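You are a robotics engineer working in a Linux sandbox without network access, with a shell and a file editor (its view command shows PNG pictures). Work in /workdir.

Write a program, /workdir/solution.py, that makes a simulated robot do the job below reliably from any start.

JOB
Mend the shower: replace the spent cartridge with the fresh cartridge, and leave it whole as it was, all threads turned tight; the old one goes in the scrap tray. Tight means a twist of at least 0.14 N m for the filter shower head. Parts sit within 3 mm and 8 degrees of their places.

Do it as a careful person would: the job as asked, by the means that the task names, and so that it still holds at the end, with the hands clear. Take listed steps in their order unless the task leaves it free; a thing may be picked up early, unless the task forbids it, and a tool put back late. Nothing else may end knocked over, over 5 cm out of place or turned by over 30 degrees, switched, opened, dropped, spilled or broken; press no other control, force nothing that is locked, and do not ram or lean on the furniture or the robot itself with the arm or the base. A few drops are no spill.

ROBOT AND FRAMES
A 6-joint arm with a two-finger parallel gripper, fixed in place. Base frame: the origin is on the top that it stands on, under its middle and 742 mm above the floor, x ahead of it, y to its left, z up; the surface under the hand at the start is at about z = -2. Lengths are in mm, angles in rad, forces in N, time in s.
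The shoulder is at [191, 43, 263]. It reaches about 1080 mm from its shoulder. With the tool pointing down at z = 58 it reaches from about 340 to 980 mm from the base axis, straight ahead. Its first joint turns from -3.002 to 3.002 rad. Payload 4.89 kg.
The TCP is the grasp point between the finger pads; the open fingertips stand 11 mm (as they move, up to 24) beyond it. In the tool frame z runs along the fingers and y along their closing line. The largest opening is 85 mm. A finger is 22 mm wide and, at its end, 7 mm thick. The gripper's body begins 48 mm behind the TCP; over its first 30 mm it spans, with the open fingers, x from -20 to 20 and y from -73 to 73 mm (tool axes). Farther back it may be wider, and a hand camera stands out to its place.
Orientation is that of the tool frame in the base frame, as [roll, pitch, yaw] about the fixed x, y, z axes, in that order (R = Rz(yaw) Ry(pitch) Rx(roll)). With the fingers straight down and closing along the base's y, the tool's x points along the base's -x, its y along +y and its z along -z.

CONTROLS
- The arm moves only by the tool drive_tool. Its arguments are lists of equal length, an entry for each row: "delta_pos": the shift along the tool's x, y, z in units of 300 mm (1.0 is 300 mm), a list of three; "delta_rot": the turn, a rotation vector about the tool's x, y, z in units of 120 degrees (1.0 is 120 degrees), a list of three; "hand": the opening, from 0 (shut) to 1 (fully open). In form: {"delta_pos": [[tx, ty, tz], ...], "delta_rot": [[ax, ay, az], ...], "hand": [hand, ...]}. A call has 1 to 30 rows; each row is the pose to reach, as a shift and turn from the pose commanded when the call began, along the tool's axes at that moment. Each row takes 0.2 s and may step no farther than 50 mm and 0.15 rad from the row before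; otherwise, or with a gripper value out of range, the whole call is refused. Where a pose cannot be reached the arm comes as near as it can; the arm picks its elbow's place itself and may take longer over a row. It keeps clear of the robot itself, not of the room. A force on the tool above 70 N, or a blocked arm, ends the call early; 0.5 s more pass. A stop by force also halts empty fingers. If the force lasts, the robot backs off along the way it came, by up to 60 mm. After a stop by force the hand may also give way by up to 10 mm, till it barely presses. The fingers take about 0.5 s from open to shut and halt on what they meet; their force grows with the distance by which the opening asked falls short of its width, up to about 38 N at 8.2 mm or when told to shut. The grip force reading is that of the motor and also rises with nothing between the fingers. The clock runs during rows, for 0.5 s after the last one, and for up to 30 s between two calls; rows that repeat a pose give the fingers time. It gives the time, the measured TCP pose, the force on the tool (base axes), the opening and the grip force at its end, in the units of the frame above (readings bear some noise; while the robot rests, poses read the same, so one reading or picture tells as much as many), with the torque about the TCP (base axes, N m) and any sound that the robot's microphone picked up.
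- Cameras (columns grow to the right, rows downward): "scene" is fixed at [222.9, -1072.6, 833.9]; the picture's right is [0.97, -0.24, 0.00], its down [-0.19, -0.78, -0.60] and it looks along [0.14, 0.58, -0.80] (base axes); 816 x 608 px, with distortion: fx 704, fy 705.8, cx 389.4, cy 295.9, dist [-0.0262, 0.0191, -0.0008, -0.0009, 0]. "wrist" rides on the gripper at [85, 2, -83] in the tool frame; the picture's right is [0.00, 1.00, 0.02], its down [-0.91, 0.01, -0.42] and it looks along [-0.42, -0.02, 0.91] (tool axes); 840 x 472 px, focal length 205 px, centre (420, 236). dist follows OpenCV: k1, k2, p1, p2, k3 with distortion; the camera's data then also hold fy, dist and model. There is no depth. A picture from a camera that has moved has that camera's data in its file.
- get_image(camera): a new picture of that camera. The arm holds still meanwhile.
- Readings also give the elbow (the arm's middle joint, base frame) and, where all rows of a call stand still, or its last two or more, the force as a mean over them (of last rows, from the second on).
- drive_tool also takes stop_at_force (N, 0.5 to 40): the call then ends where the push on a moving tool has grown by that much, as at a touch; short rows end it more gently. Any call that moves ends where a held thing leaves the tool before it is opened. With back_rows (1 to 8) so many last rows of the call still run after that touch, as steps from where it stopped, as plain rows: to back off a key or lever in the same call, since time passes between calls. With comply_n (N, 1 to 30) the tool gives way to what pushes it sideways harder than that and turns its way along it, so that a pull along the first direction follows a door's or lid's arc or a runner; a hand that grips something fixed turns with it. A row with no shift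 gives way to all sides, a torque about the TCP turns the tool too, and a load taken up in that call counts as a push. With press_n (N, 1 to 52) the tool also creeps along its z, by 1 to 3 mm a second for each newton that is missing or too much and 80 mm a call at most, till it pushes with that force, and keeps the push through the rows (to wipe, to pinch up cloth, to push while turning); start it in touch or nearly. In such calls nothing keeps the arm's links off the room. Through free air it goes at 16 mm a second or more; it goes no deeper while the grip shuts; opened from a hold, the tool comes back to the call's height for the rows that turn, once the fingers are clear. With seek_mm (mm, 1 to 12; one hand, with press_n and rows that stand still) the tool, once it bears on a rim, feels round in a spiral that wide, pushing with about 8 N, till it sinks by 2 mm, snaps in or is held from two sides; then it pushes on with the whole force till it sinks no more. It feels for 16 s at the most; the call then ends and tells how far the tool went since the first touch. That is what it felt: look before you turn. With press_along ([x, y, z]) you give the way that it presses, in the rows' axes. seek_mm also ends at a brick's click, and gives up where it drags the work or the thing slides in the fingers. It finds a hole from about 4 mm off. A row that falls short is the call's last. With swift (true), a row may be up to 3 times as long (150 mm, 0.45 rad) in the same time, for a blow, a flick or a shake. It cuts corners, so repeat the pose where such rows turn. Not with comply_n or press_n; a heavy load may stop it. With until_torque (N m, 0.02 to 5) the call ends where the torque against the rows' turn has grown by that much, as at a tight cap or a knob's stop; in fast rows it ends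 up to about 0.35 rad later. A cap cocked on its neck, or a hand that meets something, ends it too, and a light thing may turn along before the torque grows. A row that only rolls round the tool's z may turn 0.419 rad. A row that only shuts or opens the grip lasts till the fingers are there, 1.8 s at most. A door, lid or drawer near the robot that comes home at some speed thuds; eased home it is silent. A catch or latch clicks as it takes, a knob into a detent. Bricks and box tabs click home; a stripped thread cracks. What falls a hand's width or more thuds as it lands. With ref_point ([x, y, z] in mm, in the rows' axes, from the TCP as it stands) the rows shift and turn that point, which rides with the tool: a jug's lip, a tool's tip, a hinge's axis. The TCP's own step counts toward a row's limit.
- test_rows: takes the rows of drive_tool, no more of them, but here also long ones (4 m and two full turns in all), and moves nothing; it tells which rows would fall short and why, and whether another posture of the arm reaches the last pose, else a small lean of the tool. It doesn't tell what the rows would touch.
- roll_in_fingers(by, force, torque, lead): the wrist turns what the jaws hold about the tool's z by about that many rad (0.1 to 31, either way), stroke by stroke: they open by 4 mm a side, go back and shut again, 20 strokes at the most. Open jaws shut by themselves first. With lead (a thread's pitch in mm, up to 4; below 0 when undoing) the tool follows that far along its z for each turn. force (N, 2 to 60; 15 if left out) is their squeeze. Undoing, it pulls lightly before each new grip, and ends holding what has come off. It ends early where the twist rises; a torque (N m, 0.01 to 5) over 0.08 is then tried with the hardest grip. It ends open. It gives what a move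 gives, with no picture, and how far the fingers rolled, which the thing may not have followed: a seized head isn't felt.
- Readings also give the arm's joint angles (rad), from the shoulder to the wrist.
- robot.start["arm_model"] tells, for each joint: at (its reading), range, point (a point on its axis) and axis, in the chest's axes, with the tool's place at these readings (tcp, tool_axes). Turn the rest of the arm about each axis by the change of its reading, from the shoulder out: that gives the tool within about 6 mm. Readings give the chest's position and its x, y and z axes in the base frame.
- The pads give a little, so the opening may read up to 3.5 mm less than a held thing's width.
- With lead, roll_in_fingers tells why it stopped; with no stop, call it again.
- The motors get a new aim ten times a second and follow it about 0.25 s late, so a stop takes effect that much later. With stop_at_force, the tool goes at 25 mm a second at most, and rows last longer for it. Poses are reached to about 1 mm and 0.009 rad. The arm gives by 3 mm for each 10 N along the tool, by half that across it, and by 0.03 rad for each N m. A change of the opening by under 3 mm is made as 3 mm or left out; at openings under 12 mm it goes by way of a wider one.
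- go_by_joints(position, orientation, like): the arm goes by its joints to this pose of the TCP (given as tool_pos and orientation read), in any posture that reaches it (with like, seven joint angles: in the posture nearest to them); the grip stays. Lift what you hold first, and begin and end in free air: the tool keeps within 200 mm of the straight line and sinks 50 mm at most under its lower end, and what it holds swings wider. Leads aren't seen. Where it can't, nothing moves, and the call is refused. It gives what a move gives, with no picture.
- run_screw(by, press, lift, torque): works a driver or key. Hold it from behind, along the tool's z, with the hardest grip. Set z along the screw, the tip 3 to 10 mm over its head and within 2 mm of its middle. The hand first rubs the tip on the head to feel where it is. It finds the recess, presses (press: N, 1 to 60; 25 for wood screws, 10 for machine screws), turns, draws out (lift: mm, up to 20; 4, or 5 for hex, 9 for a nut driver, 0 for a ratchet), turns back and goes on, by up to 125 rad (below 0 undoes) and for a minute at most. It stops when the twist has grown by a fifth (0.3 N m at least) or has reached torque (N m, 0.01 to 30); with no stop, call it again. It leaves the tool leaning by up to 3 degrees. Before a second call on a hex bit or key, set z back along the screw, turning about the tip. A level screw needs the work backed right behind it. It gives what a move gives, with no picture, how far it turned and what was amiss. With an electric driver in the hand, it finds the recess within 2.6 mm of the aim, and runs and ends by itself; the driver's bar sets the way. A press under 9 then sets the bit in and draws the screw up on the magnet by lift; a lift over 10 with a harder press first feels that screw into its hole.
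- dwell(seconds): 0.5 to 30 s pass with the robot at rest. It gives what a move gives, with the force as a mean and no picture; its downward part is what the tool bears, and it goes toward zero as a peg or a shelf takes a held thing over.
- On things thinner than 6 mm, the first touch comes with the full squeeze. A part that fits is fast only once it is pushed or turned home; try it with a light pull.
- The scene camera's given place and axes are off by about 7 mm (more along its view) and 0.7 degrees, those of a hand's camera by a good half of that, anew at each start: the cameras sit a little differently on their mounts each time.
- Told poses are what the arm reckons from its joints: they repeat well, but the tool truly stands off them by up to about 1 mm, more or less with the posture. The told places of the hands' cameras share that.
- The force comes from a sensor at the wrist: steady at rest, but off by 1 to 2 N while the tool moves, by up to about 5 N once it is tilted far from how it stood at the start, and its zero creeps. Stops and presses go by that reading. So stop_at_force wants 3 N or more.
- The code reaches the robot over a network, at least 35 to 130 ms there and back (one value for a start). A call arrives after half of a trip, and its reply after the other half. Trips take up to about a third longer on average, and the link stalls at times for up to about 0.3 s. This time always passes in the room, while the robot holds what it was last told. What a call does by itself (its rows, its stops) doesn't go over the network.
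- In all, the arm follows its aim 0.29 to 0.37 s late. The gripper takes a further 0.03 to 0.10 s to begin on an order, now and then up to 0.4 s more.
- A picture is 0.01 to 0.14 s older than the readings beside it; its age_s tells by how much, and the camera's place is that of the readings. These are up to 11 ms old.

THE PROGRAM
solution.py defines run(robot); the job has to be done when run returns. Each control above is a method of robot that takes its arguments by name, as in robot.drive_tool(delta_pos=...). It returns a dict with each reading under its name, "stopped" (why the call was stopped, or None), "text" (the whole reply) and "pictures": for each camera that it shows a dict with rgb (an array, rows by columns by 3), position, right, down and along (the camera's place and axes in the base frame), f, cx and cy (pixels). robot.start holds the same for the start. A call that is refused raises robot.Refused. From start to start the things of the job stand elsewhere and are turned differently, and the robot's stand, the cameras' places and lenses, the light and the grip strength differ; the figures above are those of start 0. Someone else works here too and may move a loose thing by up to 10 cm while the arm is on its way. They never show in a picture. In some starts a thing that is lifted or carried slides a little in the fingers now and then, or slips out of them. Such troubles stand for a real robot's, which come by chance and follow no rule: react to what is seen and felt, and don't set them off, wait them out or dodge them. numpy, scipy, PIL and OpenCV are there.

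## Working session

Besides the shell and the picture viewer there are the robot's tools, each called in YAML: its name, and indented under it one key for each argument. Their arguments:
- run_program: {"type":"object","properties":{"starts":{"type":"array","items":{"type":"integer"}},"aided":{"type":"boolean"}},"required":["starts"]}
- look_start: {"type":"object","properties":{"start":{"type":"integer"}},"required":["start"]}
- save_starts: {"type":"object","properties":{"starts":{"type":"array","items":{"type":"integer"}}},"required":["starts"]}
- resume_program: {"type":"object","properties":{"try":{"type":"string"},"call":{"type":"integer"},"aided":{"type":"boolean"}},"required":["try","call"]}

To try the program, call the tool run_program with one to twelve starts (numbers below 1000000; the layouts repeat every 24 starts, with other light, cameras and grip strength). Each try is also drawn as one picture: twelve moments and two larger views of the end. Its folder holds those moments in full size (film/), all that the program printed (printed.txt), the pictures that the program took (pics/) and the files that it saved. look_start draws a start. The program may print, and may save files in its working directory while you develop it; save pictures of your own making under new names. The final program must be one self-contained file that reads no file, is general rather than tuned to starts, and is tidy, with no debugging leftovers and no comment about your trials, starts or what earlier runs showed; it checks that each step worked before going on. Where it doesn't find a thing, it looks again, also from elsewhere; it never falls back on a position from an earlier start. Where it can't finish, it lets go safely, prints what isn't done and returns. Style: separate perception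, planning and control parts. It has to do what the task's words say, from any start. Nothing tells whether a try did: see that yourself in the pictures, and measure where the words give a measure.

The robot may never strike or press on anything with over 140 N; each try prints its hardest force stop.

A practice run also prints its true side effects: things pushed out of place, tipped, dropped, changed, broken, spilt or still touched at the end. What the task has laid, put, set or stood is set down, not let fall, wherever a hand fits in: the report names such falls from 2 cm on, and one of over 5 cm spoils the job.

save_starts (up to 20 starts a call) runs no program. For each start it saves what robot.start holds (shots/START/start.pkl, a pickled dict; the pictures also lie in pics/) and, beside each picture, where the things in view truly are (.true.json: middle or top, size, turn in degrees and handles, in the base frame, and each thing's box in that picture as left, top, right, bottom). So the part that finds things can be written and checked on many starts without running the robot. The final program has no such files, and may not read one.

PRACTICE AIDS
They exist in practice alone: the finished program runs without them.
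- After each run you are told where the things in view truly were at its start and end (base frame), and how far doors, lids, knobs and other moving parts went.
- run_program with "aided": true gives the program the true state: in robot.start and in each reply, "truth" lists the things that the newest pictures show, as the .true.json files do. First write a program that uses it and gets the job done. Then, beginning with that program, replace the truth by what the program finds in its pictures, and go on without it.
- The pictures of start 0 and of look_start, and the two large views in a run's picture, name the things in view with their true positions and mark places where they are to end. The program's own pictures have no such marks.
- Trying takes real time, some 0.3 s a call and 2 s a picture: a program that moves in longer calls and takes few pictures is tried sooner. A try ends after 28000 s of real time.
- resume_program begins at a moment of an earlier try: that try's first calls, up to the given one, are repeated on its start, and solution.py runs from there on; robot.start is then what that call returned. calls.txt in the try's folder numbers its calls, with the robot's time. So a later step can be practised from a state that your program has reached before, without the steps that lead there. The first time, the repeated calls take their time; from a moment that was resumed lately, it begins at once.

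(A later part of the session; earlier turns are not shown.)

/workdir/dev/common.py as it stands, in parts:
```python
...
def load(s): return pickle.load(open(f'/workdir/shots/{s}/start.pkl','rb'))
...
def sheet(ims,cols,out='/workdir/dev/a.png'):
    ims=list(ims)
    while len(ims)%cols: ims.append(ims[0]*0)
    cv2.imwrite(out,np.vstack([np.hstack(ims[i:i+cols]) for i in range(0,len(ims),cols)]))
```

```bash
cd /workdir && cat src/30_shapes.py src/35_fit.py src/40_scene.py
```

```text
class Turned:
    """A solid of revolution. Its outline runs from foot to top as (radius, height, colour onward)."""

    def __init__(self, outline, place=upright([0, 0, 0])):
        self.r, self.z = np.array([corner[:2] for corner in outline], float).T
        self.colours = np.array([corner[2] for corner in outline[:-1]])
        self.normals = unit(np.column_stack([np.diff(self.z), -np.diff(self.r)]))
        self.place = place

    def contains(self, points, margin):
        local = self.place.inverse().apply(points)
        radius = np.hypot(local[..., 0], local[..., 1])
        z = local[..., 2]
        return (radius < np.interp(z, self.z + 1e-6 * np.arange(len(self.z)), self.r, -99, -99) + margin)

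    def edges(self, eye):
        """Points and tangents of the lines that show from the eye: rims, stripes and flanks."""
        eye = self.place.inverse().apply(eye)
        distance, toward = np.hypot(*eye[:2]), yaw_of(eye)
        points, tangents = [], []
        for i in range(1, len(self.r) - 1):
            angles = toward + np.linspace(-np.pi, np.pi, int(20 + 2 * self.r[i]), endpoint=False)
            facing = [n[0] * (distance * np.cos(angles - toward) - self.r[i]) + n[1] * (eye[2] - self.z[i]) > 0
                      for n in self.normals[i - 1:i + 1]]
            stripe = self.colours[i - 1] != self.colours[i]
            angles = angles[facing[0] | facing[1] if stripe else facing[0] ^ facing[1]]
            c, s = np.cos(angles), np.sin(angles)
            points.append(np.column_stack([self.r[i] * c, self.r[i] * s, 0 * c + self.z[i]]))
            tangents.append(np.column_stack([-s, c, 0 * c]))
        for i, n in enumerate(self.normals):
            reach = n[0] * self.r[i] - n[1] * (eye[2] - self.z[i])
            if abs(reach) < n[0] * distance:
                for side in (-1, 1):
                    out = heading(toward + side * np.arccos(reach / (n[0] * distance)))
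                    a, b = (self.r[j] * out + self.z[j] * UP for j in (i, i + 1))
                    count = int(np.linalg.norm(b - a) / 2.5)
                    points.append(a + (np.arange(count)[:, None] + 0.5) / max(count, 1) * (b - a))
                    tangents.append(np.tile(unit(b - a), (count, 1)))
        return self.place.apply(np.vstack(points)), np.vstack(tangents) @ self.place.R.T

    def skin(self):
        """Points spread over the surface, with their normals and colours."""
        spacing = max(2.0, self.r.max() / 4)
        for i, n in enumerate(self.normals):
            count = int(np.hypot(self.r[i + 1] - self.r[i], self.z[i + 1] - self.z[i]) / spacing + 0.4)
            for share in (np.arange(count) + 0.5) / max(count, 1):
                r, z = (a[i] + share * (a[i + 1] - a[i]) for a in (self.r, self.z))
                for angle in np.linspace(0, 2 * np.pi, int(3 + 6 * r / spacing), endpoint=False):
                    out = heading(angle)
                    yield self.place.apply(r * out + z * UP), self.place.R @ (n[0] * out + n[1] * UP), self.colours[i]


class Shape:
    """A part made of solids of revolution, at its usual size, with its foot at the origin."""

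    def __init__(self, name, marks, rests, *solids):
        """marks are the colours to know it by, the main one last; rests are the tilts it can lie at."""
        self.name, self.marks, self.rests, self.solids = name, marks, np.radians(rests), solids
        self.round = len(solids) == 1
        skin = [spot for solid in solids for spot in solid.skin()]
        self.skin, self.normals, self.colours = (np.array(column) for column in zip(*skin))
        self.height = self.skin[:, 2].max()
        self.width = 2 * max(solid.r.max() for solid in solids)

    def contains(self, points, margin=-0.3):
        return np.any([solid.contains(points, margin) for solid in self.solids], axis=0)

    def _in_sight(self, points, eye):
        sight = points[:, None] + unit(eye - points)[:, None] * np.geomspace(1, 130, 36)[:, None]
        return ~self.contains(sight).any(axis=1)

    def edges(self, eye):
        points, tangents = (np.vstack(a) for a in zip(*(solid.edges(eye) for solid in self.solids)))
        seen = self._in_sight(points, eye)
        return points[seen], tangents[seen]

    def front(self, eye, colour):
        """Some of the skin's points of this colour that the eye sees."""
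        points = self.skin[(self.colours == colour) & (np.sum(unit(eye - self.skin) * self.normals, axis=1) > 0.3)]
        points = points[::len(points) // 50 + 1]
        return points[self._in_sight(points, eye)]

    def halo(self, eye):
        """Points that the eye sees just outside the shape."""
        outward = unit(np.array([heading(a) for a in np.linspace(0, 2 * np.pi, 25)]) @ turn_onto(UP, unit(eye)).T)
        loop = self.skin[np.argmax(self.skin @ outward.T, axis=0)] + 5 * outward
        run = np.r_[0, np.cumsum(np.linalg.norm(np.diff(loop, axis=0), axis=1))]
        return np.column_stack([np.interp(np.linspace(0, run[-1], 40), run, column) for column in loop.T])

    def resting(self, place, scale, yaw=0.0, tilt=0.0):
        """The pose in which it touches the level of place, with its middle over place."""
        rotation = turn(yaw * UP) @ turn([0.0, tilt, 0.0])
        middle = rotation @ (self.height / 2 * UP)
        return Pose(place - scale * at_height(middle, (self.skin @ rotation[2]).min()), rotation)


def cartridge(body, trim):
    return Turned([(0, 0, trim), (11.4, 0, trim), (11.4, 11, body), (11.4, 73, trim), (11.4, 79.9, body),
                   (11.4, 81.2, body), (7.3, 81.2, trim), (7.3, 87, trim), (0, 87, None)])


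FRESH = Shape("fresh cartridge", ["blue", "white"], [0, 90], cartridge("white", "blue"))
SPENT = Shape("spent cartridge", ["brown"], [0, 90], cartridge("brown", "umber"))
CAP = Shape("sieve cap", ["mesh", "orange"], [0, 90, 180],
            Turned([(0, 0, "hollow"), (8.0, 0, "orange"), (11.8, 0, "orange"), (11.8, 12.1, "orange"),
                    (11.1, 12.8, "orange"), (8.4, 12.8, "mesh"), (0, 12.8, None)]))
HANDLE = Shape("handle", ["white"], [0],
               Turned([(15.1, 55, "white"), (17.7, 99.4, "white"), (15.0, 99.4, "white"),
                       (15.0, MOUTH_LEVEL, "white"), (11.6, MOUTH_LEVEL, "hollow"), (0, MOUTH_LEVEL, None)]))
HEAD = Shape("shower head", ["white"], [0, 96, -96],
             Turned([(0, 0, "hollow"), (18.6, 0, "chrome"), (18.6, 6.5, "white"), (18.6, 46.5, "white"),
                     (13.2, 58, "white"), (0, 58, None)]),
             Turned([(0, -10.3, "chrome"), (30.1, -10.3, "white"), (32.5, -10.3, "white"), (33.9, -8.9, "white"),
                     (33.9, -0.8, "white"), (32.7, 5.1, "white"), (19.2, 13.1, "white"), (0, 13.1, None)],
                    Pose(np.array([0.4, 0.0, 82.2]), turn([0.0, -np.radians(100.8), 0.0]))))
SEAT_LEVELS = {FRESH: 46.5, SPENT: 46.5, CAP: 127.6, HEAD: 99.5}


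def edge_offsets(view, pixels, normals, reach):
    """How far along each normal the nearest clear edge lies, and how clear it is."""
    steps = np.arange(-reach - 1, reach + 1.01, 0.25)
    colours = np.sqrt(sample(view.smooth, pixels[:, None] + normals[:, None] * steps[:, None]) + 4)
    slope = ndimage.gaussian_filter1d(colours, 2.0, axis=1, order=1, mode="nearest") * 4
    strength = np.linalg.norm(slope, axis=2)
    left, middle, right = strength[:, :-2], strength[:, 1:-1], strength[:, 2:]
    steps = steps[1:-1]
    merit = np.minimum(middle, 1.0) * np.exp(-(steps / reach) ** 2)
    merit *= (middle > left) & (middle >= right) & (np.abs(steps) <= reach)
    best = (np.arange(len(pixels)), merit.argmax(axis=1))
    between = 0.5 * (left[best] - right[best]) / np.minimum(left[best] - 2 * middle[best] + right[best], -1e-9)
    clarity = np.clip((middle[best] - 0.15) / 0.45, 0, 1) * (merit[best] > 0)
    return steps[best[1]] + 0.25 * np.clip(between, -1, 1), clarity


def match_edges(shape, pose, scale, view, reach):
    """The shape's edge points in a picture: (points, found pixels, normals, clarity)."""
    points, tangents = shape.edges(pose.inverse().apply(view.camera.p) / scale)
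    pixels = view.project(pose.apply(scale * points))
    seen = view.unhidden(pixels)
    points, tangents, pixels = points[seen], tangents[seen], pixels[seen]
    if len(points) < 8:
        return None
    normals = unit(view.project(pose.apply(scale * (points + 0.1 * tangents))) - pixels)[:, ::-1] * [1, -1]
    offsets, clarity = edge_offsets(view, pixels, normals, reach)
    return points, pixels + normals * offsets[:, None], normals, clarity


@dataclass(frozen=True)
class Sighting:
    """Where a part is, its size against the usual one, and the share of its edges that agree."""
    pose: Pose
    scale: float
    support: float = 0.0


def fit_edges(shape, guess, views, slack, frame=None, reaches=(4, 3, 2, 1.5)):
    """Move a shape till its edges lie on those in the pictures.

    slack gives the doubt in the guess: shifts along and turns about the axes of frame, and scale.
    """
    frame = frame or upright(guess.pose.p)
    slack = np.asarray(slack, float)
    free = slack > 0
    in_frame = frame.inverse() @ guess.pose

    def placed(x):
        change = np.zeros(7)
        change[free] = x * slack[free]
        return frame @ Pose(change[:3], turn(change[3:6])) @ in_frame, guess.scale + change[6]

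    def misses(x, matches):
        pose, scale = placed(x)
        return np.concatenate([np.sum((view.project(pose.apply(scale * points)) - found) * normals, axis=1)
                               for view, (points, found, normals, _) in matches])

    x = np.zeros(free.sum())
    for reach in reaches:
        matches = [(view, match_edges(shape, *placed(x), view, reach)) for view in views]
        matches = [(view, match) for view, match in matches if match is not None]
        if not matches:
            return replace(guess, support=0.0)
        clarity = np.concatenate([match[3] for _, match in matches])
        for _ in range(4):
            miss = misses(x, matches)
            slopes = np.column_stack([misses(x + 0.01 * e, matches) - miss for e in np.eye(len(x))]) / 0.01
            weighted = slopes.T * clarity / (1 + (miss / (0.35 * reach)) ** 2) ** 2
            x = x - np.linalg.solve(weighted @ slopes + np.eye(len(x)), weighted @ miss + x)
    support = np.mean((clarity > 0.1) & (np.abs(misses(x, matches)) < 0.8))
    return Sighting(*placed(x), float(support))


def level_grid(centre, reach, cell):
    steps = np.arange(-reach, reach + cell / 2, cell)
    return centre + np.stack(np.meshgrid(steps, steps, [0.0]), axis=-1)[:, :, 0]


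def mat_level(views, mat_tone, rough):
    """The height at which the mat's outline agrees between the pictures."""
    outlines = []
    for view in views:
        mat = grow(shrink(like_mat(view.tone, mat_tone), 2), 2)
        outline = mat & ~shrink(mat, 1)
        pixels = pixels_of(outline & ~grow(view.gripper > 0, 4))
        pixels = pixels[np.abs(rough.depth_of(view.on_level(pixels, rough.centre[2]))) < 45]
        outlines.append((pixels[::3], cv2.distanceTransform((~outline).astype(np.uint8), cv2.DIST_L2, 5)))

    def disagreement(z):
        points = np.vstack([view.on_level(pixels, z) for view, (pixels, _) in zip(views, outlines)])
        return sum(np.minimum(sample(distance, view.project(points)), 2.0).sum()
                   for view, (_, distance) in zip(views, outlines))

    return min(rough.centre[2] + np.arange(-70.0, 71.0), key=disagreement)


def count_votes(views, masks, points):
    """For each point, in how many pictures it lies in the mask, and in how many it shows at all."""
    votes, shown = np.zeros(points.shape[:-1]), np.zeros(points.shape[:-1])
    for view, mask in zip(views, masks):
        pixels = view.project(points)
        seen = view.unhidden(pixels)
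        votes += seen * sample(mask.astype(np.float32), pixels)
        shown += seen
    return votes, shown


class Bench:
    """What stays put: the mat, where it is bare, the clamp's plate and the leaflet's side."""

    CELL = 4.0

    def __init__(self, views, points, rough):
        tones = [found[2] for found in map(find_tray_on_mat, views) if found]
        if not tones:
            raise Trouble("the mat with the scrap tray is not seen")
        self.tone = np.median(tones, axis=0)
        self.level = mat_level(views, self.tone, rough)
        self.grid = level_grid(at_height(rough.centre, self.level), 720, self.CELL)
        votes, shown = count_votes(views, [like_mat(view.tone, self.tone) for view in views], self.grid)
        mat = blobs(grow(shrink((votes >= 2) & (votes > 0.6 * shown), 3), 3), 4000)
        if not mat:
            raise Trouble("the mat's outline is not seen")
        self.mat = Rectangle.around(self.grid[mat[0]])
        self.bare = (votes >= 1.7) & (self.mat.depth_of(self.grid) > 0)
        self.plate = self.find_plate(views)
        local = upright(self.mat.centre, self.mat.yaw).inverse().apply(points)
        beyond = np.abs(local[:, 1]) - self.mat.width / 2
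        standing = local[(local[:, 2] > 20) & (local[:, 2] < LEAFLET_HEIGHT) & (beyond > 15) & (beyond < 200)]
        self.toward_leaflet = heading(self.mat.yaw + np.pi / 2) * (1 if np.sign(standing[:, 1]).sum() > 0 else -1)

    def find_plate(self, views):
        grid = level_grid(self.mat.centre + PLATE_LEVEL * UP, 400, 2.0)
        votes, shown = count_votes(views, [view.colour("teal", self.tone) for view in views], grid)
        teal = (votes > 1.4) & (votes > 0.3 * shown) & (self.mat.depth_of(grid) > -10)
        for blob in blobs(grow(shrink(teal, 1), 5), 1000):
            plate = Rectangle.around(grid[blob & teal])
            if 125 < plate.length < 165 and 90 < plate.width < 122:
                return plate
        raise Trouble("the clamp's plate is not seen")

    def find_tray(self, view):
        """The outline of the scrap tray's rim, or None."""
        red = view.colour("red", self.tone) > 0.5
        pixels = pixels_of(red)
        red[red] = self.mat.depth_of(view.on_level(pixels, self.level)) > 0
        for blob in blobs(grow(shrink(red, 3), 3), 400)[:3]:
            tray = Rectangle.around(view.on_level(pixels_of(blob), self.level + TRAY_RIM_LEVEL))
            if 125 < tray.length < 195 and 108 < tray.width < 170:
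                return tray
        return None

    def ground(self, points):
        """The points, brought to the level of the table, mat or plate under them."""
        z = self.level - MAT_THICKNESS * (self.mat.depth_of(points) < 0) + PLATE_LEVEL * (self.plate.depth_of(points) > 0)
        return np.concatenate([points[..., :2], z[..., None]], axis=-1)

    def likeness(self, view, shape, pose, scale, shifts=np.zeros((1, 3))):
        """For each shift of the pose: how well the colours fit the shape, and end where it ends."""
        eye = pose.inverse().apply(view.camera.p) / scale

        def share(points, colour):
            pixels = view.project(pose.apply(scale * points) + shifts[:, None])
            return sample(view.colour(colour, self.tone), pixels).mean(axis=1)

        fronts = [(shape.front(eye, colour), colour) for colour in shape.marks]
        shares = [share(points, colour) for points, colour in fronts if len(points) > 3]
        return np.prod(shares, axis=0) ** (1 / max(len(shares), 1)) - 0.7 * share(shape.halo(eye), shape.marks[-1])

    def search(self, view, shape, scale, centre, reach, tilts=(0.0,), avoid=()):
        """The best match for a part that rests at one of these tilts within reach of centre, or None."""
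        tile = level_grid(np.zeros(3), 18, 3.0).reshape(-1, 3)
        places = self.ground(level_grid(centre, 36 * np.ceil(reach / 36), 36.0).reshape(-1, 3))
        places = places[self.mat.depth_of(places) > (-150 if any(tilts) else -30)]
        places = places[(places - self.mat.centre) @ self.toward_leaflet < self.mat.width / 2 + 45]
        guesses = []
        for tilt, place in product(tilts, places):
            middle = shape.resting(place, scale, 0.0, tilt).apply(scale * shape.height / 2 * UP)
            if sample(view.colour(shape.marks[-1], self.tone), view.project(middle + tile)).sum() < 3:
                continue
            for yaw in np.linspace(0, 2 * np.pi, 1 if shape.round and abs(np.sin(tilt)) < 0.1 else 20, endpoint=False):
                pose = shape.resting(place, scale, yaw, tilt)
                scores = self.likeness(view, shape, pose, scale, tile)
                pose = pose.shifted(tile[scores.argmax()])
                if scores.max() > 0.2 and all(np.linalg.norm((pose.p - p)[:2]) > 25 for p in avoid):
                    guesses.append((scores.max(), pose))
        guesses.sort(key=lambda guess: -guess[0])
        best, best_merit = None, 0.0
        for _, pose in guesses[:10]:
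            seen = fit_edges(shape, Sighting(pose, scale), [view], resting_slack(shape, pose), middle_of(shape, pose))
            colours = self.likeness(view, shape, seen.pose, scale)[0]
            if seen.support > 0.55 and colours > 0.25 and seen.support + 0.5 * colours > best_merit:
                best, best_merit = seen, seen.support + 0.5 * colours
        return best

    def find_mounted_head(self, views):
        """The head as it sits on the handle, which also gives the size of the kit."""
        foot = at_height(self.plate.centre, self.level + SEAT_LEVELS[HEAD] + 2)
        yaws = np.radians(np.arange(0, 180, 7.5))
        yaw = max(yaws, key=lambda y: sum(self.likeness(view, HEAD, upright(foot, y + flip), 1.0)[0]
                                          for view in views for flip in (0, np.pi)))
        fits = [fit_edges(HEAD, Sighting(upright(foot + 100 * (scale - 1) * UP, yaw + flip), scale), views,
                          [3, 3, 4, 0, 0, 0.2, 0.03], reaches=(7, 5, 3, 2, 1.5))
                for flip in (0, np.pi) for scale in (0.98, 1.03)]
        head = max(fits, key=lambda fit: fit.support)
        if head.support < 0.55:
            raise Trouble("the head is not seen on the handle")
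        return head


def middle_of(shape, pose):
    return upright(pose.apply(shape.height / 2 * UP), yaw_of(pose.R[:, 1]) - np.pi / 2)


def resting_slack(shape, pose):
    """The doubt in the pose of a part at rest, in the frame of middle_of."""
    lying = abs(pose.axis[2]) < 0.9
    return [4, 4, 1.5, 0.1 * (lying and not shape.round), 0.05 * lying, 0.2 * (lying or not shape.round), 0]
```

```bash
cd /workdir && cat src/50_kin.py src/70_arm.py dev/rec.py dev/e_survey.py dev/common.py dev/t.py
```

```text
# ======================================================================================
# Planning
# ======================================================================================

class Kinematics:
    """The arm's model, to tell ahead which poses it reaches and how the wrist stands there."""

    def __init__(self, start):
        model = start["arm_model"]
        chest = Pose(np.array(start["chest position"], float), np.array(start["chest axes"], float).T)
        self.used = [i for i, axis in enumerate(model["axis"]) if np.linalg.norm(axis) > 0.5]
        self.zero = np.array(model["at"])[self.used]
        self.limits = np.array(model["range"])[self.used]
        self.points = chest.apply(np.array(model["point"])[self.used])
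        self.axes = unit(np.array(model["axis"])[self.used] @ chest.R.T)
        self.tool = chest @ Pose(np.array(model["tcp"], float), turn(rotvec_of(np.array(model["tool_axes"]).T)))
        self.base = at_height(self.points[0], 0.0)

    def _forward(self, joints):
        motion, lines = Pose(np.zeros(3), np.eye(3)), []
        for point, axis, rotation in zip(self.points, self.axes, turn(self.axes * (joints - self.zero)[:, None])):
            lines.append((motion.apply(point), motion.R @ axis))
            motion = motion @ Pose(point - rotation @ point, rotation)
        pose = motion @ self.tool
        points, axes = np.array(lines).transpose(1, 0, 2)
        return pose, np.hstack([np.cross(axes, pose.p - points), 300 * axes]).T

    def solve(self, pose):
        """Joint angles for a pose in the posture that the arm started in, or None."""
        joints = self.zero.copy()
        joints[0] += wrap(yaw_of(pose.p - self.base) - yaw_of(self.tool.p - self.base))
        joints[-1] += wrap(self._forward(joints)[0].yaw - pose.yaw)
        for _ in range(25):
            now, jacobian = self._forward(joints)
            error = np.r_[pose.p - now.p, 300 * rotvec_of(pose.R @ now.R.T)]
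            if np.abs(error).max() < 0.2:
                joints[-1] = wrap(joints[-1])
                room = np.minimum(joints - self.limits[:, 0], self.limits[:, 1] - joints)
                return joints if np.all(room > JOINT_MARGINS) else None
            step = np.linalg.solve(jacobian.T @ jacobian + 25 * np.eye(6), jacobian.T @ error)
            joints = joints + step * min(1.0, 0.4 / np.abs(step).max())
        return None

    def reaches(self, *poses):
        return all(self.solve(pose) is not None for pose in poses)

    def outward(self, point):
        return unit(at_height(point - self.base, 0.0))

    def within_reach(self, pose):
        """The pose, drawn toward the base as far as it takes to reach it."""
        for distance in range(0, 400, 10):
            nearer = pose.shifted(-distance * self.outward(pose.p))
            if self.reaches(nearer):
                return nearer
        raise Trouble("a place is out of the arm's reach")

    def easy_yaw(self, point):
        """The tool's yaw at which the last joint is in the middle of its range."""
        yaw = yaw_of(-self.outward(point))
        return yaw + self.solve(self.within_reach(Pose(np.asarray(point, float), pointing_down(yaw))))[-1]


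# ======================================================================================
# Control
# ======================================================================================

class Arm:
    """Moves in the base frame, on top of the robot's rows in the tool frame."""

    def __init__(self, robot):
        self.robot = robot
        self.kinematics = Kinematics(robot.start)
        self.asked_opening = FULL_OPENING
        self._note(robot.start)

    def _note(self, reply):
        self.reply = reply
        self.pose = Pose(np.array(reply["tool_pos"], float),
                         Rotation.from_euler("xyz", reply["orientation"]).as_matrix())
        self.joints = np.array(reply["joint angles"])[self.kinematics.used]
        self.force = np.array(reply.get("mean force", reply["wrist_force"]), float)
        self.twist = float(reply["wrist_torque"][2])
        self.opening = float(reply["opening"])
        self.stopped = reply["stopped"]

    def picture(self, camera="wrist"):
        reply = self.robot.get_image(camera=camera)
        self._note(reply)
        return View(reply["pictures"][camera], self.pose)

    def _rows(self, shifts, turns, **options):
        self._note(self.robot.drive_tool(
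            delta_pos=(np.asarray(shifts, float) / 300).tolist(),
            delta_rot=(np.asarray(turns, float) / np.radians(120)).tolist(),
            hand=[self.asked_opening / FULL_OPENING] * len(shifts), **options))

    def rest(self, rows=2):
        self._rows(np.zeros((rows, 3)), np.zeros((rows, 3)))

    def set_opening(self, opening, rows=3):
        self.asked_opening = float(np.clip(opening, 0, FULL_OPENING))
        self.rest(rows)

    def roll(self, angle, advance=0.0, step=0.4, **options):
        """Turn about the tool's z while going along it by advance."""
        share = np.linspace(0, 1, int(abs(angle) / step) + 2)[1:, None]
        self._rows(share * advance * UP, share * angle * UP, **options)

    def _way_to(self, goal):
        """The swing of the tool's z, and the roll about it that keeps the wrist in its range."""
        swing = turn_onto(self.pose.axis, goal.axis)
        roll = rotvec_of((swing @ self.pose.R).T @ goal.R)[2]
        joints = self.kinematics.solve(goal)
        if joints is not None:
            change = joints - self.joints
            roll += 2 * np.pi * np.round((change[-1] - change[0] - roll) / (2 * np.pi))
        return self.pose.R.T @ rotvec_of(swing), roll

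    def _line(self, goal, step, rest, **options):
        """One straight move; tells whether it was stopped on the way."""
        for _ in range(12):
            shift = self.pose.R.T @ (goal.p - self.pose.p)
            swing, roll = self._way_to(goal)
            count = int(max(np.linalg.norm(shift) / step, np.hypot(np.linalg.norm(swing), roll) / 0.14)) + 1
            share = np.minimum(np.arange(1, min(count + rest, 22 + rest) + 1) / count, 1)[:, None]
            self._rows(share * shift, rotvec_of(turn(share * swing) @ turn(share * roll * UP)), **options)
            if self.stopped or share[-1] == 1:
                break
        return bool(self.stopped)

    def move(self, goal, step=40.0, rest=0):
        """A move through free air."""
        if self._line(goal, step, rest):
            raise Trouble(f"a move was cut short ({self.stopped})")

    def settle(self, goal, step=20.0):
        """A move through free air, corrected till the tool stands exactly there."""
        for _ in range(4):
            self.move(goal, step, rest=2)
            error = self.pose.inverse() @ goal
            if np.linalg.norm(error.p) < 0.25 and np.linalg.norm(rotvec_of(error.R)) < 0.004:
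                break

    def feel(self, goal, force=4.0, step=3.0):
        """A slow move that ends at a touch; tells whether there was one."""
        return self._line(goal, step, 0, stop_at_force=force)




import pickle as _pk
_REC=[]
_pic=Arm.picture
def _picture(self,camera='wrist',tag=None):
    reply = self.robot.get_image(camera=camera)
    if 'tool_pos' in reply: self._note(reply)
    import inspect
    tag=tag or '/'.join(f.function for f in inspect.stack()[1:7][::-1] if f.function[0]!='<')
    _REC.append(dict(pic=reply['pictures'][camera],p=self.pose.p,R=self.pose.R,cam=camera,tag=tag,opening=self.opening,truth=reply.get('truth'),t=reply.get('time_s')))
    return View(reply["pictures"][camera], self.pose)
Arm.picture=_picture
_run=run
def run(robot):
    try: _run(robot)
    finally: _pk.dump(_REC,open('rec.pkl','wb'))
def run(robot):
    a=Arm(robot); K=a.kinematics
    T={t['name']:t for t in robot.start['truth']}
    mat=guess_mat(View(robot.start['pictures']['scene'])) or guess_mat(View(robot.start['pictures']['wrist']))
    p=at_height(mat.centre,max(a.pose.p[2]-20,mat.centre[2]+320)); y=K.easy_yaw(p)
    a.move(K.within_reach(Pose(p,pointing_down(y))),rest=2)
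    print(a.reply['tool_pos']); mat=guess_mat(a.picture(tag='first')) or mat; print(a.reply['tool_pos'],mat)
    p=mat.centre+320*UP; y=K.easy_yaw(p)
    a.move(K.within_reach(Pose(p,pointing_down(y))))
    for r in (-2.4,1.6,1.6,1.6):
        a.roll(r); a.rest(); a.picture(tag='roll')
    a.roll(-2.4)
    for sgn in (1,-1):
        u=sgn*heading(mat.yaw)
        a.move(K.within_reach(Pose(p+170*u,pointing_down(y))),rest=2); a.picture(tag='end')
        a.move(K.within_reach(Pose(p+60*u,turn_onto(UP,unit(UP+0.45*u))@pointing_down(y))),rest=2); a.picture(tag='tilt')
    for r in _REC: T.update({t['name']:t for t in r['truth']})
    h=T['filter shower head']; c=at_height(h['centre'],h['foot_top_z'][1]+30); y=K.easy_yaw(c)
    a.move(K.within_reach(Pose(c+30*UP,pointing_down(y))))
    g=Pose(c,pointing_down(y))
    for i in range(4):
        a.move(g,20,rest=2); e=a.pose.inverse()@g; print(np.round(e.p,1),np.round(rotvec_of(e.R)*1000),end=' ')
    print()
    for r in (-2.4,1.6,1.6,1.6):
        a.roll(r); a.rest(); a.picture(tag='head')
    a.roll(-2.4)
    for r in _REC: T.update({t['name']:t for t in r['truth']})
    h=T['fresh cartridge']; f=at_height(h['centre'],h['foot_top_z'][1]+40); y=yaw_of(f-c)
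    a.move(K.within_reach(Pose(at_height(f,c[2]),pointing_down(y))),rest=2); a.picture(tag='over')
    for dy in (-0.8,0,0.8):
        g=Pose(f,pointing_down(y+dy))
        try: g=K.within_reach(g)
        except Trouble: continue
        if abs(a._way_to(g)[1])>2: continue
        a.move(g,rest=2); a.picture(tag='fresh')
import pickle,json,numpy as np,cv2,glob,sys
np.set_printoptions(precision=2, suppress=True, linewidth=200)
def load(s): return pickle.load(open(f'/workdir/shots/{s}/start.pkl','rb'))
def truth(s):
    T={}
    for k in (s%24,s%24+24,s):
      for c in('scene','wrist'):
        try:
            for t in json.load(open(f'/workdir/shots/{k}/pics/000_{c}.true.json'))['things']: T[t['name']]=t
        except FileNotFoundError: pass
    return T
def rec(run):
    from sol import View,Pose
    R=pickle.load(open(glob.glob(f'/workdir/runs/{run}/rec.pkl')[0],'rb')); V=[]
    for r in R:
        v=View(r['pic'],Pose(r['p'],r['R'])); v.tag=r['tag']; v.truth={t['name']:t for t in r['truth'] or []}; v.opening=r['opening']; V.append(v)
    return V
def png(f,corr):
    from sol import View
    d=json.load(open(f[:-4]+'.json')); d['rgb']=cv2.imread(f)[...,::-1].copy(); v=View(d); v.camera=v.told@corr; return v
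def overlay(v,items,size=320,pad=10,box=None):
    pts=[v.project(s.pose.apply(s.scale*sh.edges(s.pose.inverse().apply(v.camera.p)/s.scale)[0])) for sh,s in items]
    a=np.vstack(pts) if box is None else np.array(box); c=(a.min(0)+a.max(0))/2; h=min(300,(a.max(0)-a.min(0)).max()/2+pad); k=size/(2*h)
    M=np.array([[k,0,size/2-k*c[0]],[0,k,size/2-k*c[1]]]); im=cv2.warpAffine(v.rgb[...,::-1],M,(size,size),flags=cv2.INTER_CUBIC)
    im=cv2.convertScaleAbs(im,alpha=min(2.5,235/max(1,np.percentile(im,99))))
    for P,col in zip(pts,[(255,0,255),(0,255,0),(0,255,255),(255,255,0)]):
        for p,u in zip(P,v.unhidden(P)):
            if u and np.abs(p).max()<1e4: cv2.circle(im,tuple(np.round(M@[*p,1]).astype(int).tolist()),1,col,-1)
    return im
def sheet(ims,cols,out='/workdir/dev/a.png'):
    ims=list(ims)
    while len(ims)%cols: ims.append(ims[0]*0)
    cv2.imwrite(out,np.vstack([np.hstack(ims[i:i+cols]) for i in range(0,len(ims),cols)]))
from common import *
from sol import *
import time
for s in (0,2,11,15,20):
    V=rec(f'011_start{s}'); c,P=pickle.load(open(f'../runs/011_start{s}/cal.pkl','rb')); rough=guess_mat(V[0]); [v.mount(c,85) for v in V]; T=truth(s)
    h=T['filter shower head']; f=T['fresh cartridge']; k=T['clamped shower handle']; t0=time.time()
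    B=Bench(V[:9],P,rough); t1=time.time()
    print(s,'lvl',round(B.level-f['foot_top_z'][0],1),'mat',B.mat.centre,int(B.mat.length),int(B.mat.width),B.toward_leaflet,'plate',[((p.centre-k['centre'])[:2],round(np.degrees(wrap(p.yaw-np.radians(k['yaw']),np.pi)),1).item(),int(p.length),int(p.width)) for p in(B.plate,B.find_plate(V[9:13]))])
    H=B.find_mounted_head(V[9:13]); t2=time.time(); print('  head',H.pose.p-at_height(h['centre'],h['foot_top_z'][0]),round(np.degrees(wrap(H.pose.yaw+np.pi/2-np.radians(h['yaw']))),1),round(H.support,2))
    o=[B.search(v,FRESH,H.scale,B.mat.centre,450) for v in V]; t3=time.time()
    print('  fresh',*[x and f"{np.linalg.norm(x.pose.p[:2]-f['centre'][:2]):.1f}/{x.support:.2f}" for x in o])
    print('  tray',*[x and f"{np.linalg.norm(x.centre[:2]-T['scrap tray']['top'][:2]):.0f}" for x in map(B.find_tray,V)],'time',np.diff([t0,t1,t2,t3]))
```

View /workdir/start0/pics/000_scene.png

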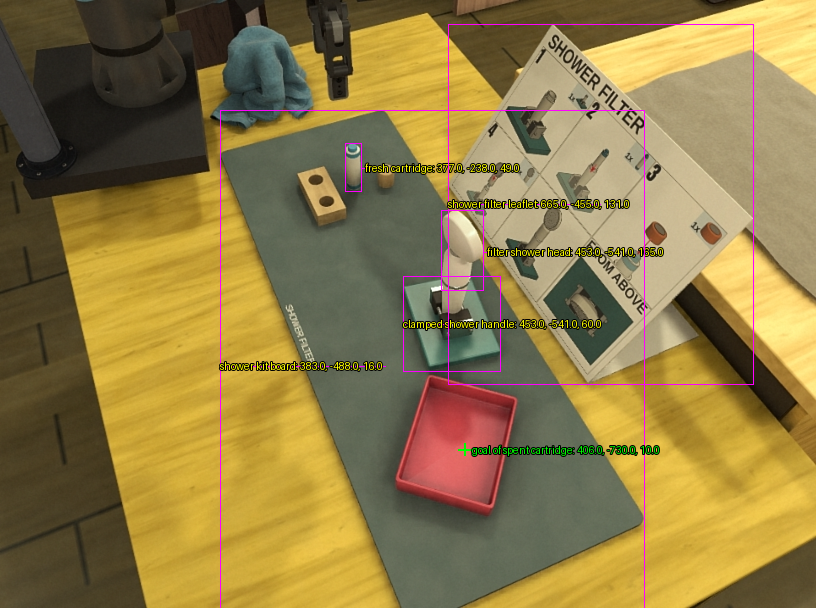

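```bash
cd /workdir && cat start0/pics/000_scene.json; echo; cat shots/0/pics/000_scene.true.json | head -150; ls runs/007_start0 runs/007_start0/film; ls pics | head -60; nproc
```

```text
{"position": [222.9, -1072.6, 833.9], "right": [0.9706, -0.2405, 0.0], "down": [-0.1923, -0.776, -0.6007], "along": [0.1445, 0.5831, -0.7994], "f": 704.0, "cx": 389.4, "cy": 295.9, "fy": 705.8, "dist": [-0.0262, 0.0191, -0.0008, -0.0009, 0], "model": "radial", "age_s": 0.048}
{"time_s": 0.0, "things": [{"name": "clamped shower handle", "centre": [453.0, -541.0, 60.0], "size": [142.0, 104.0, 109.0], "yaw": -90.0, "tilt": 0, "foot_top_z": [6.0, 115.0], "box": [403, 276, 500, 371]}, {"name": "fresh cartridge", "centre": [377.0, -238.0, 49.0], "size": [23.0, 23.0, 87.0], "yaw": 118.0, "tilt": 0, "foot_top_z": [6.0, 93.0], "box": [345, 143, 361, 191]}, {"name": "filter shower head", "centre": [453.0, -541.0, 165.0], "size": [68.0, 37.0, 117.0], "yaw": 108.0, "tilt": 0, "foot_top_z": [107.0, 223.0], "box": [441, 210, 483, 290]}, {"name": "scrap tray", "top": [406.0, -730.0, 10.0], "size": [142.0, 109.0], "yaw": -121.0}, {"name": "shower kit board", "centre": [383.0, -488.0, 16.0], "size": [833.0, 312.0, 36.0], "yaw": -81.0, "tilt": 0, "foot_top_z": [-2.0, 34.0], "box": [220, 110, 644, 617]}, {"name": "shower filter leaflet", "centre": [665.0, -455.0, 131.0], "size": [420.0, 193.0, 265.0], "yaw": -79.0, "tilt": 0, "foot_top_z": [-2.0, 263.0], "box": [448, 24, 753, 384]}]}runs/007_start0:
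calls.txt
film
film.png
pics
printed.txt
solution.py

runs/007_start0/film:
00_76s.png
01_81s.png
02_87s.png
03_99s.png
04_105s.png
05_119s.png
06_126s.png
07_141s.png
08_150s.png
09_167s.png
10_180s.png
11_198s.png
2
```

```bash
cd /workdir && cat dev/mo.py; cat > dev/t2.py <<'E'
from common import *
ims=[]
for s in range(24):
    T={t['name']:t for t in json.load(open(f'/workdir/shots/{s}/pics/000_scene.true.json'))['things']}
    im=load(s)['pictures']['scene']['rgb'][...,::-1]
    im=cv2.resize(np.ascontiguousarray(im),(408,304),interpolation=cv2.INTER_AREA); cv2.putText(im,str(s),(5,20),0,0.7,(0,255,255),2); ims.append(im)
sheet(ims[:12],4,'a.png'); sheet(ims[12:],4,'b.png')
print(load(0).keys()); print(load(0)['arm_model'])
E
cd dev && python t2.py
```

```text
import sys,cv2,numpy as np
# mo.py out cols scale x0,y0,x1,y1 files...
out,cols,sc,box=sys.argv[1:5]; cols=int(cols); sc=float(sc)
ims=[]
for f in sys.argv[5:]:
    im=cv2.imread(f)
    if box!='-':
        x0,y0,x1,y1=map(int,box.split(',')); im=im[y0:y1,x0:x1]
    im=cv2.resize(im,None,fx=sc,fy=sc,interpolation=cv2.INTER_CUBIC if sc>1 else cv2.INTER_AREA)
    cv2.putText(im,'/'.join(f.replace('/pics','').split('/')[-2:])[:-4],(3,12),0,0.4,(255,0,255),1); ims.append(im)
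H=max(i.shape[0] for i in ims);W=max(i.shape[1] for i in ims)
ims=[cv2.copyMakeBorder(i,0,H-i.shape[0],0,W-i.shape[1],0) for i in ims]
while len(ims)%cols: ims.append(ims[0]*0)
cv2.imwrite(out,np.vstack([np.hstack(ims[i:i+cols]) for i in range(0,len(ims),cols)]))
dict_keys(['stopped', 'text', 'time_s', 'tool_pos', 'orientation', 'wrist_force', 'wrist_torque', 'opening', 'gripper_force', 'joint angles', 'elbow', 'chest position', 'chest axes', 'pictures', 'arm_model'])
{'at': [-1.2528, -0.0651, 0.0, 1.8785, 1.8134, 1.57062, -1.25297], 'range': [[-2.96706, 2.96706], [-1.65806, 1.95477], [0.0, 0.0], [0.03491, 2.86234], [-1.15192, 4.76475], [-2.96706, 2.96706], [-3.05433, 3.05433]], 'point': [[60.0, 0.0, 0.0], [191.1, 43.1, 0.0], [191.1, 43.1, 0.0], [58.0, 28.5, 424.1], [177.0, -333.0, 330.0], [297.6, -293.3, 330.0], [328.9, -388.3, 230.0]], 'axis': [[0.0, 0.0, 1.0], [0.9499, 0.3126, 0.0], [0.0, 0.0, 0.0], [0.9499, 0.3126, 0.0], [-0.9499, -0.3126, 0.0], [-0.3126, 0.9499, -0.0001], [0.0002, -0.0001, -1.0]], 'slides': [False, False, False, False, False, False, False], 'tcp': [328.9, -388.3, 88.0], 'tool_axes': [[-1.0, -0.0001, -0.0002], [-0.0001, 1.0, -0.0001], [0.0002, -0.0001, -1.0]]}
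```

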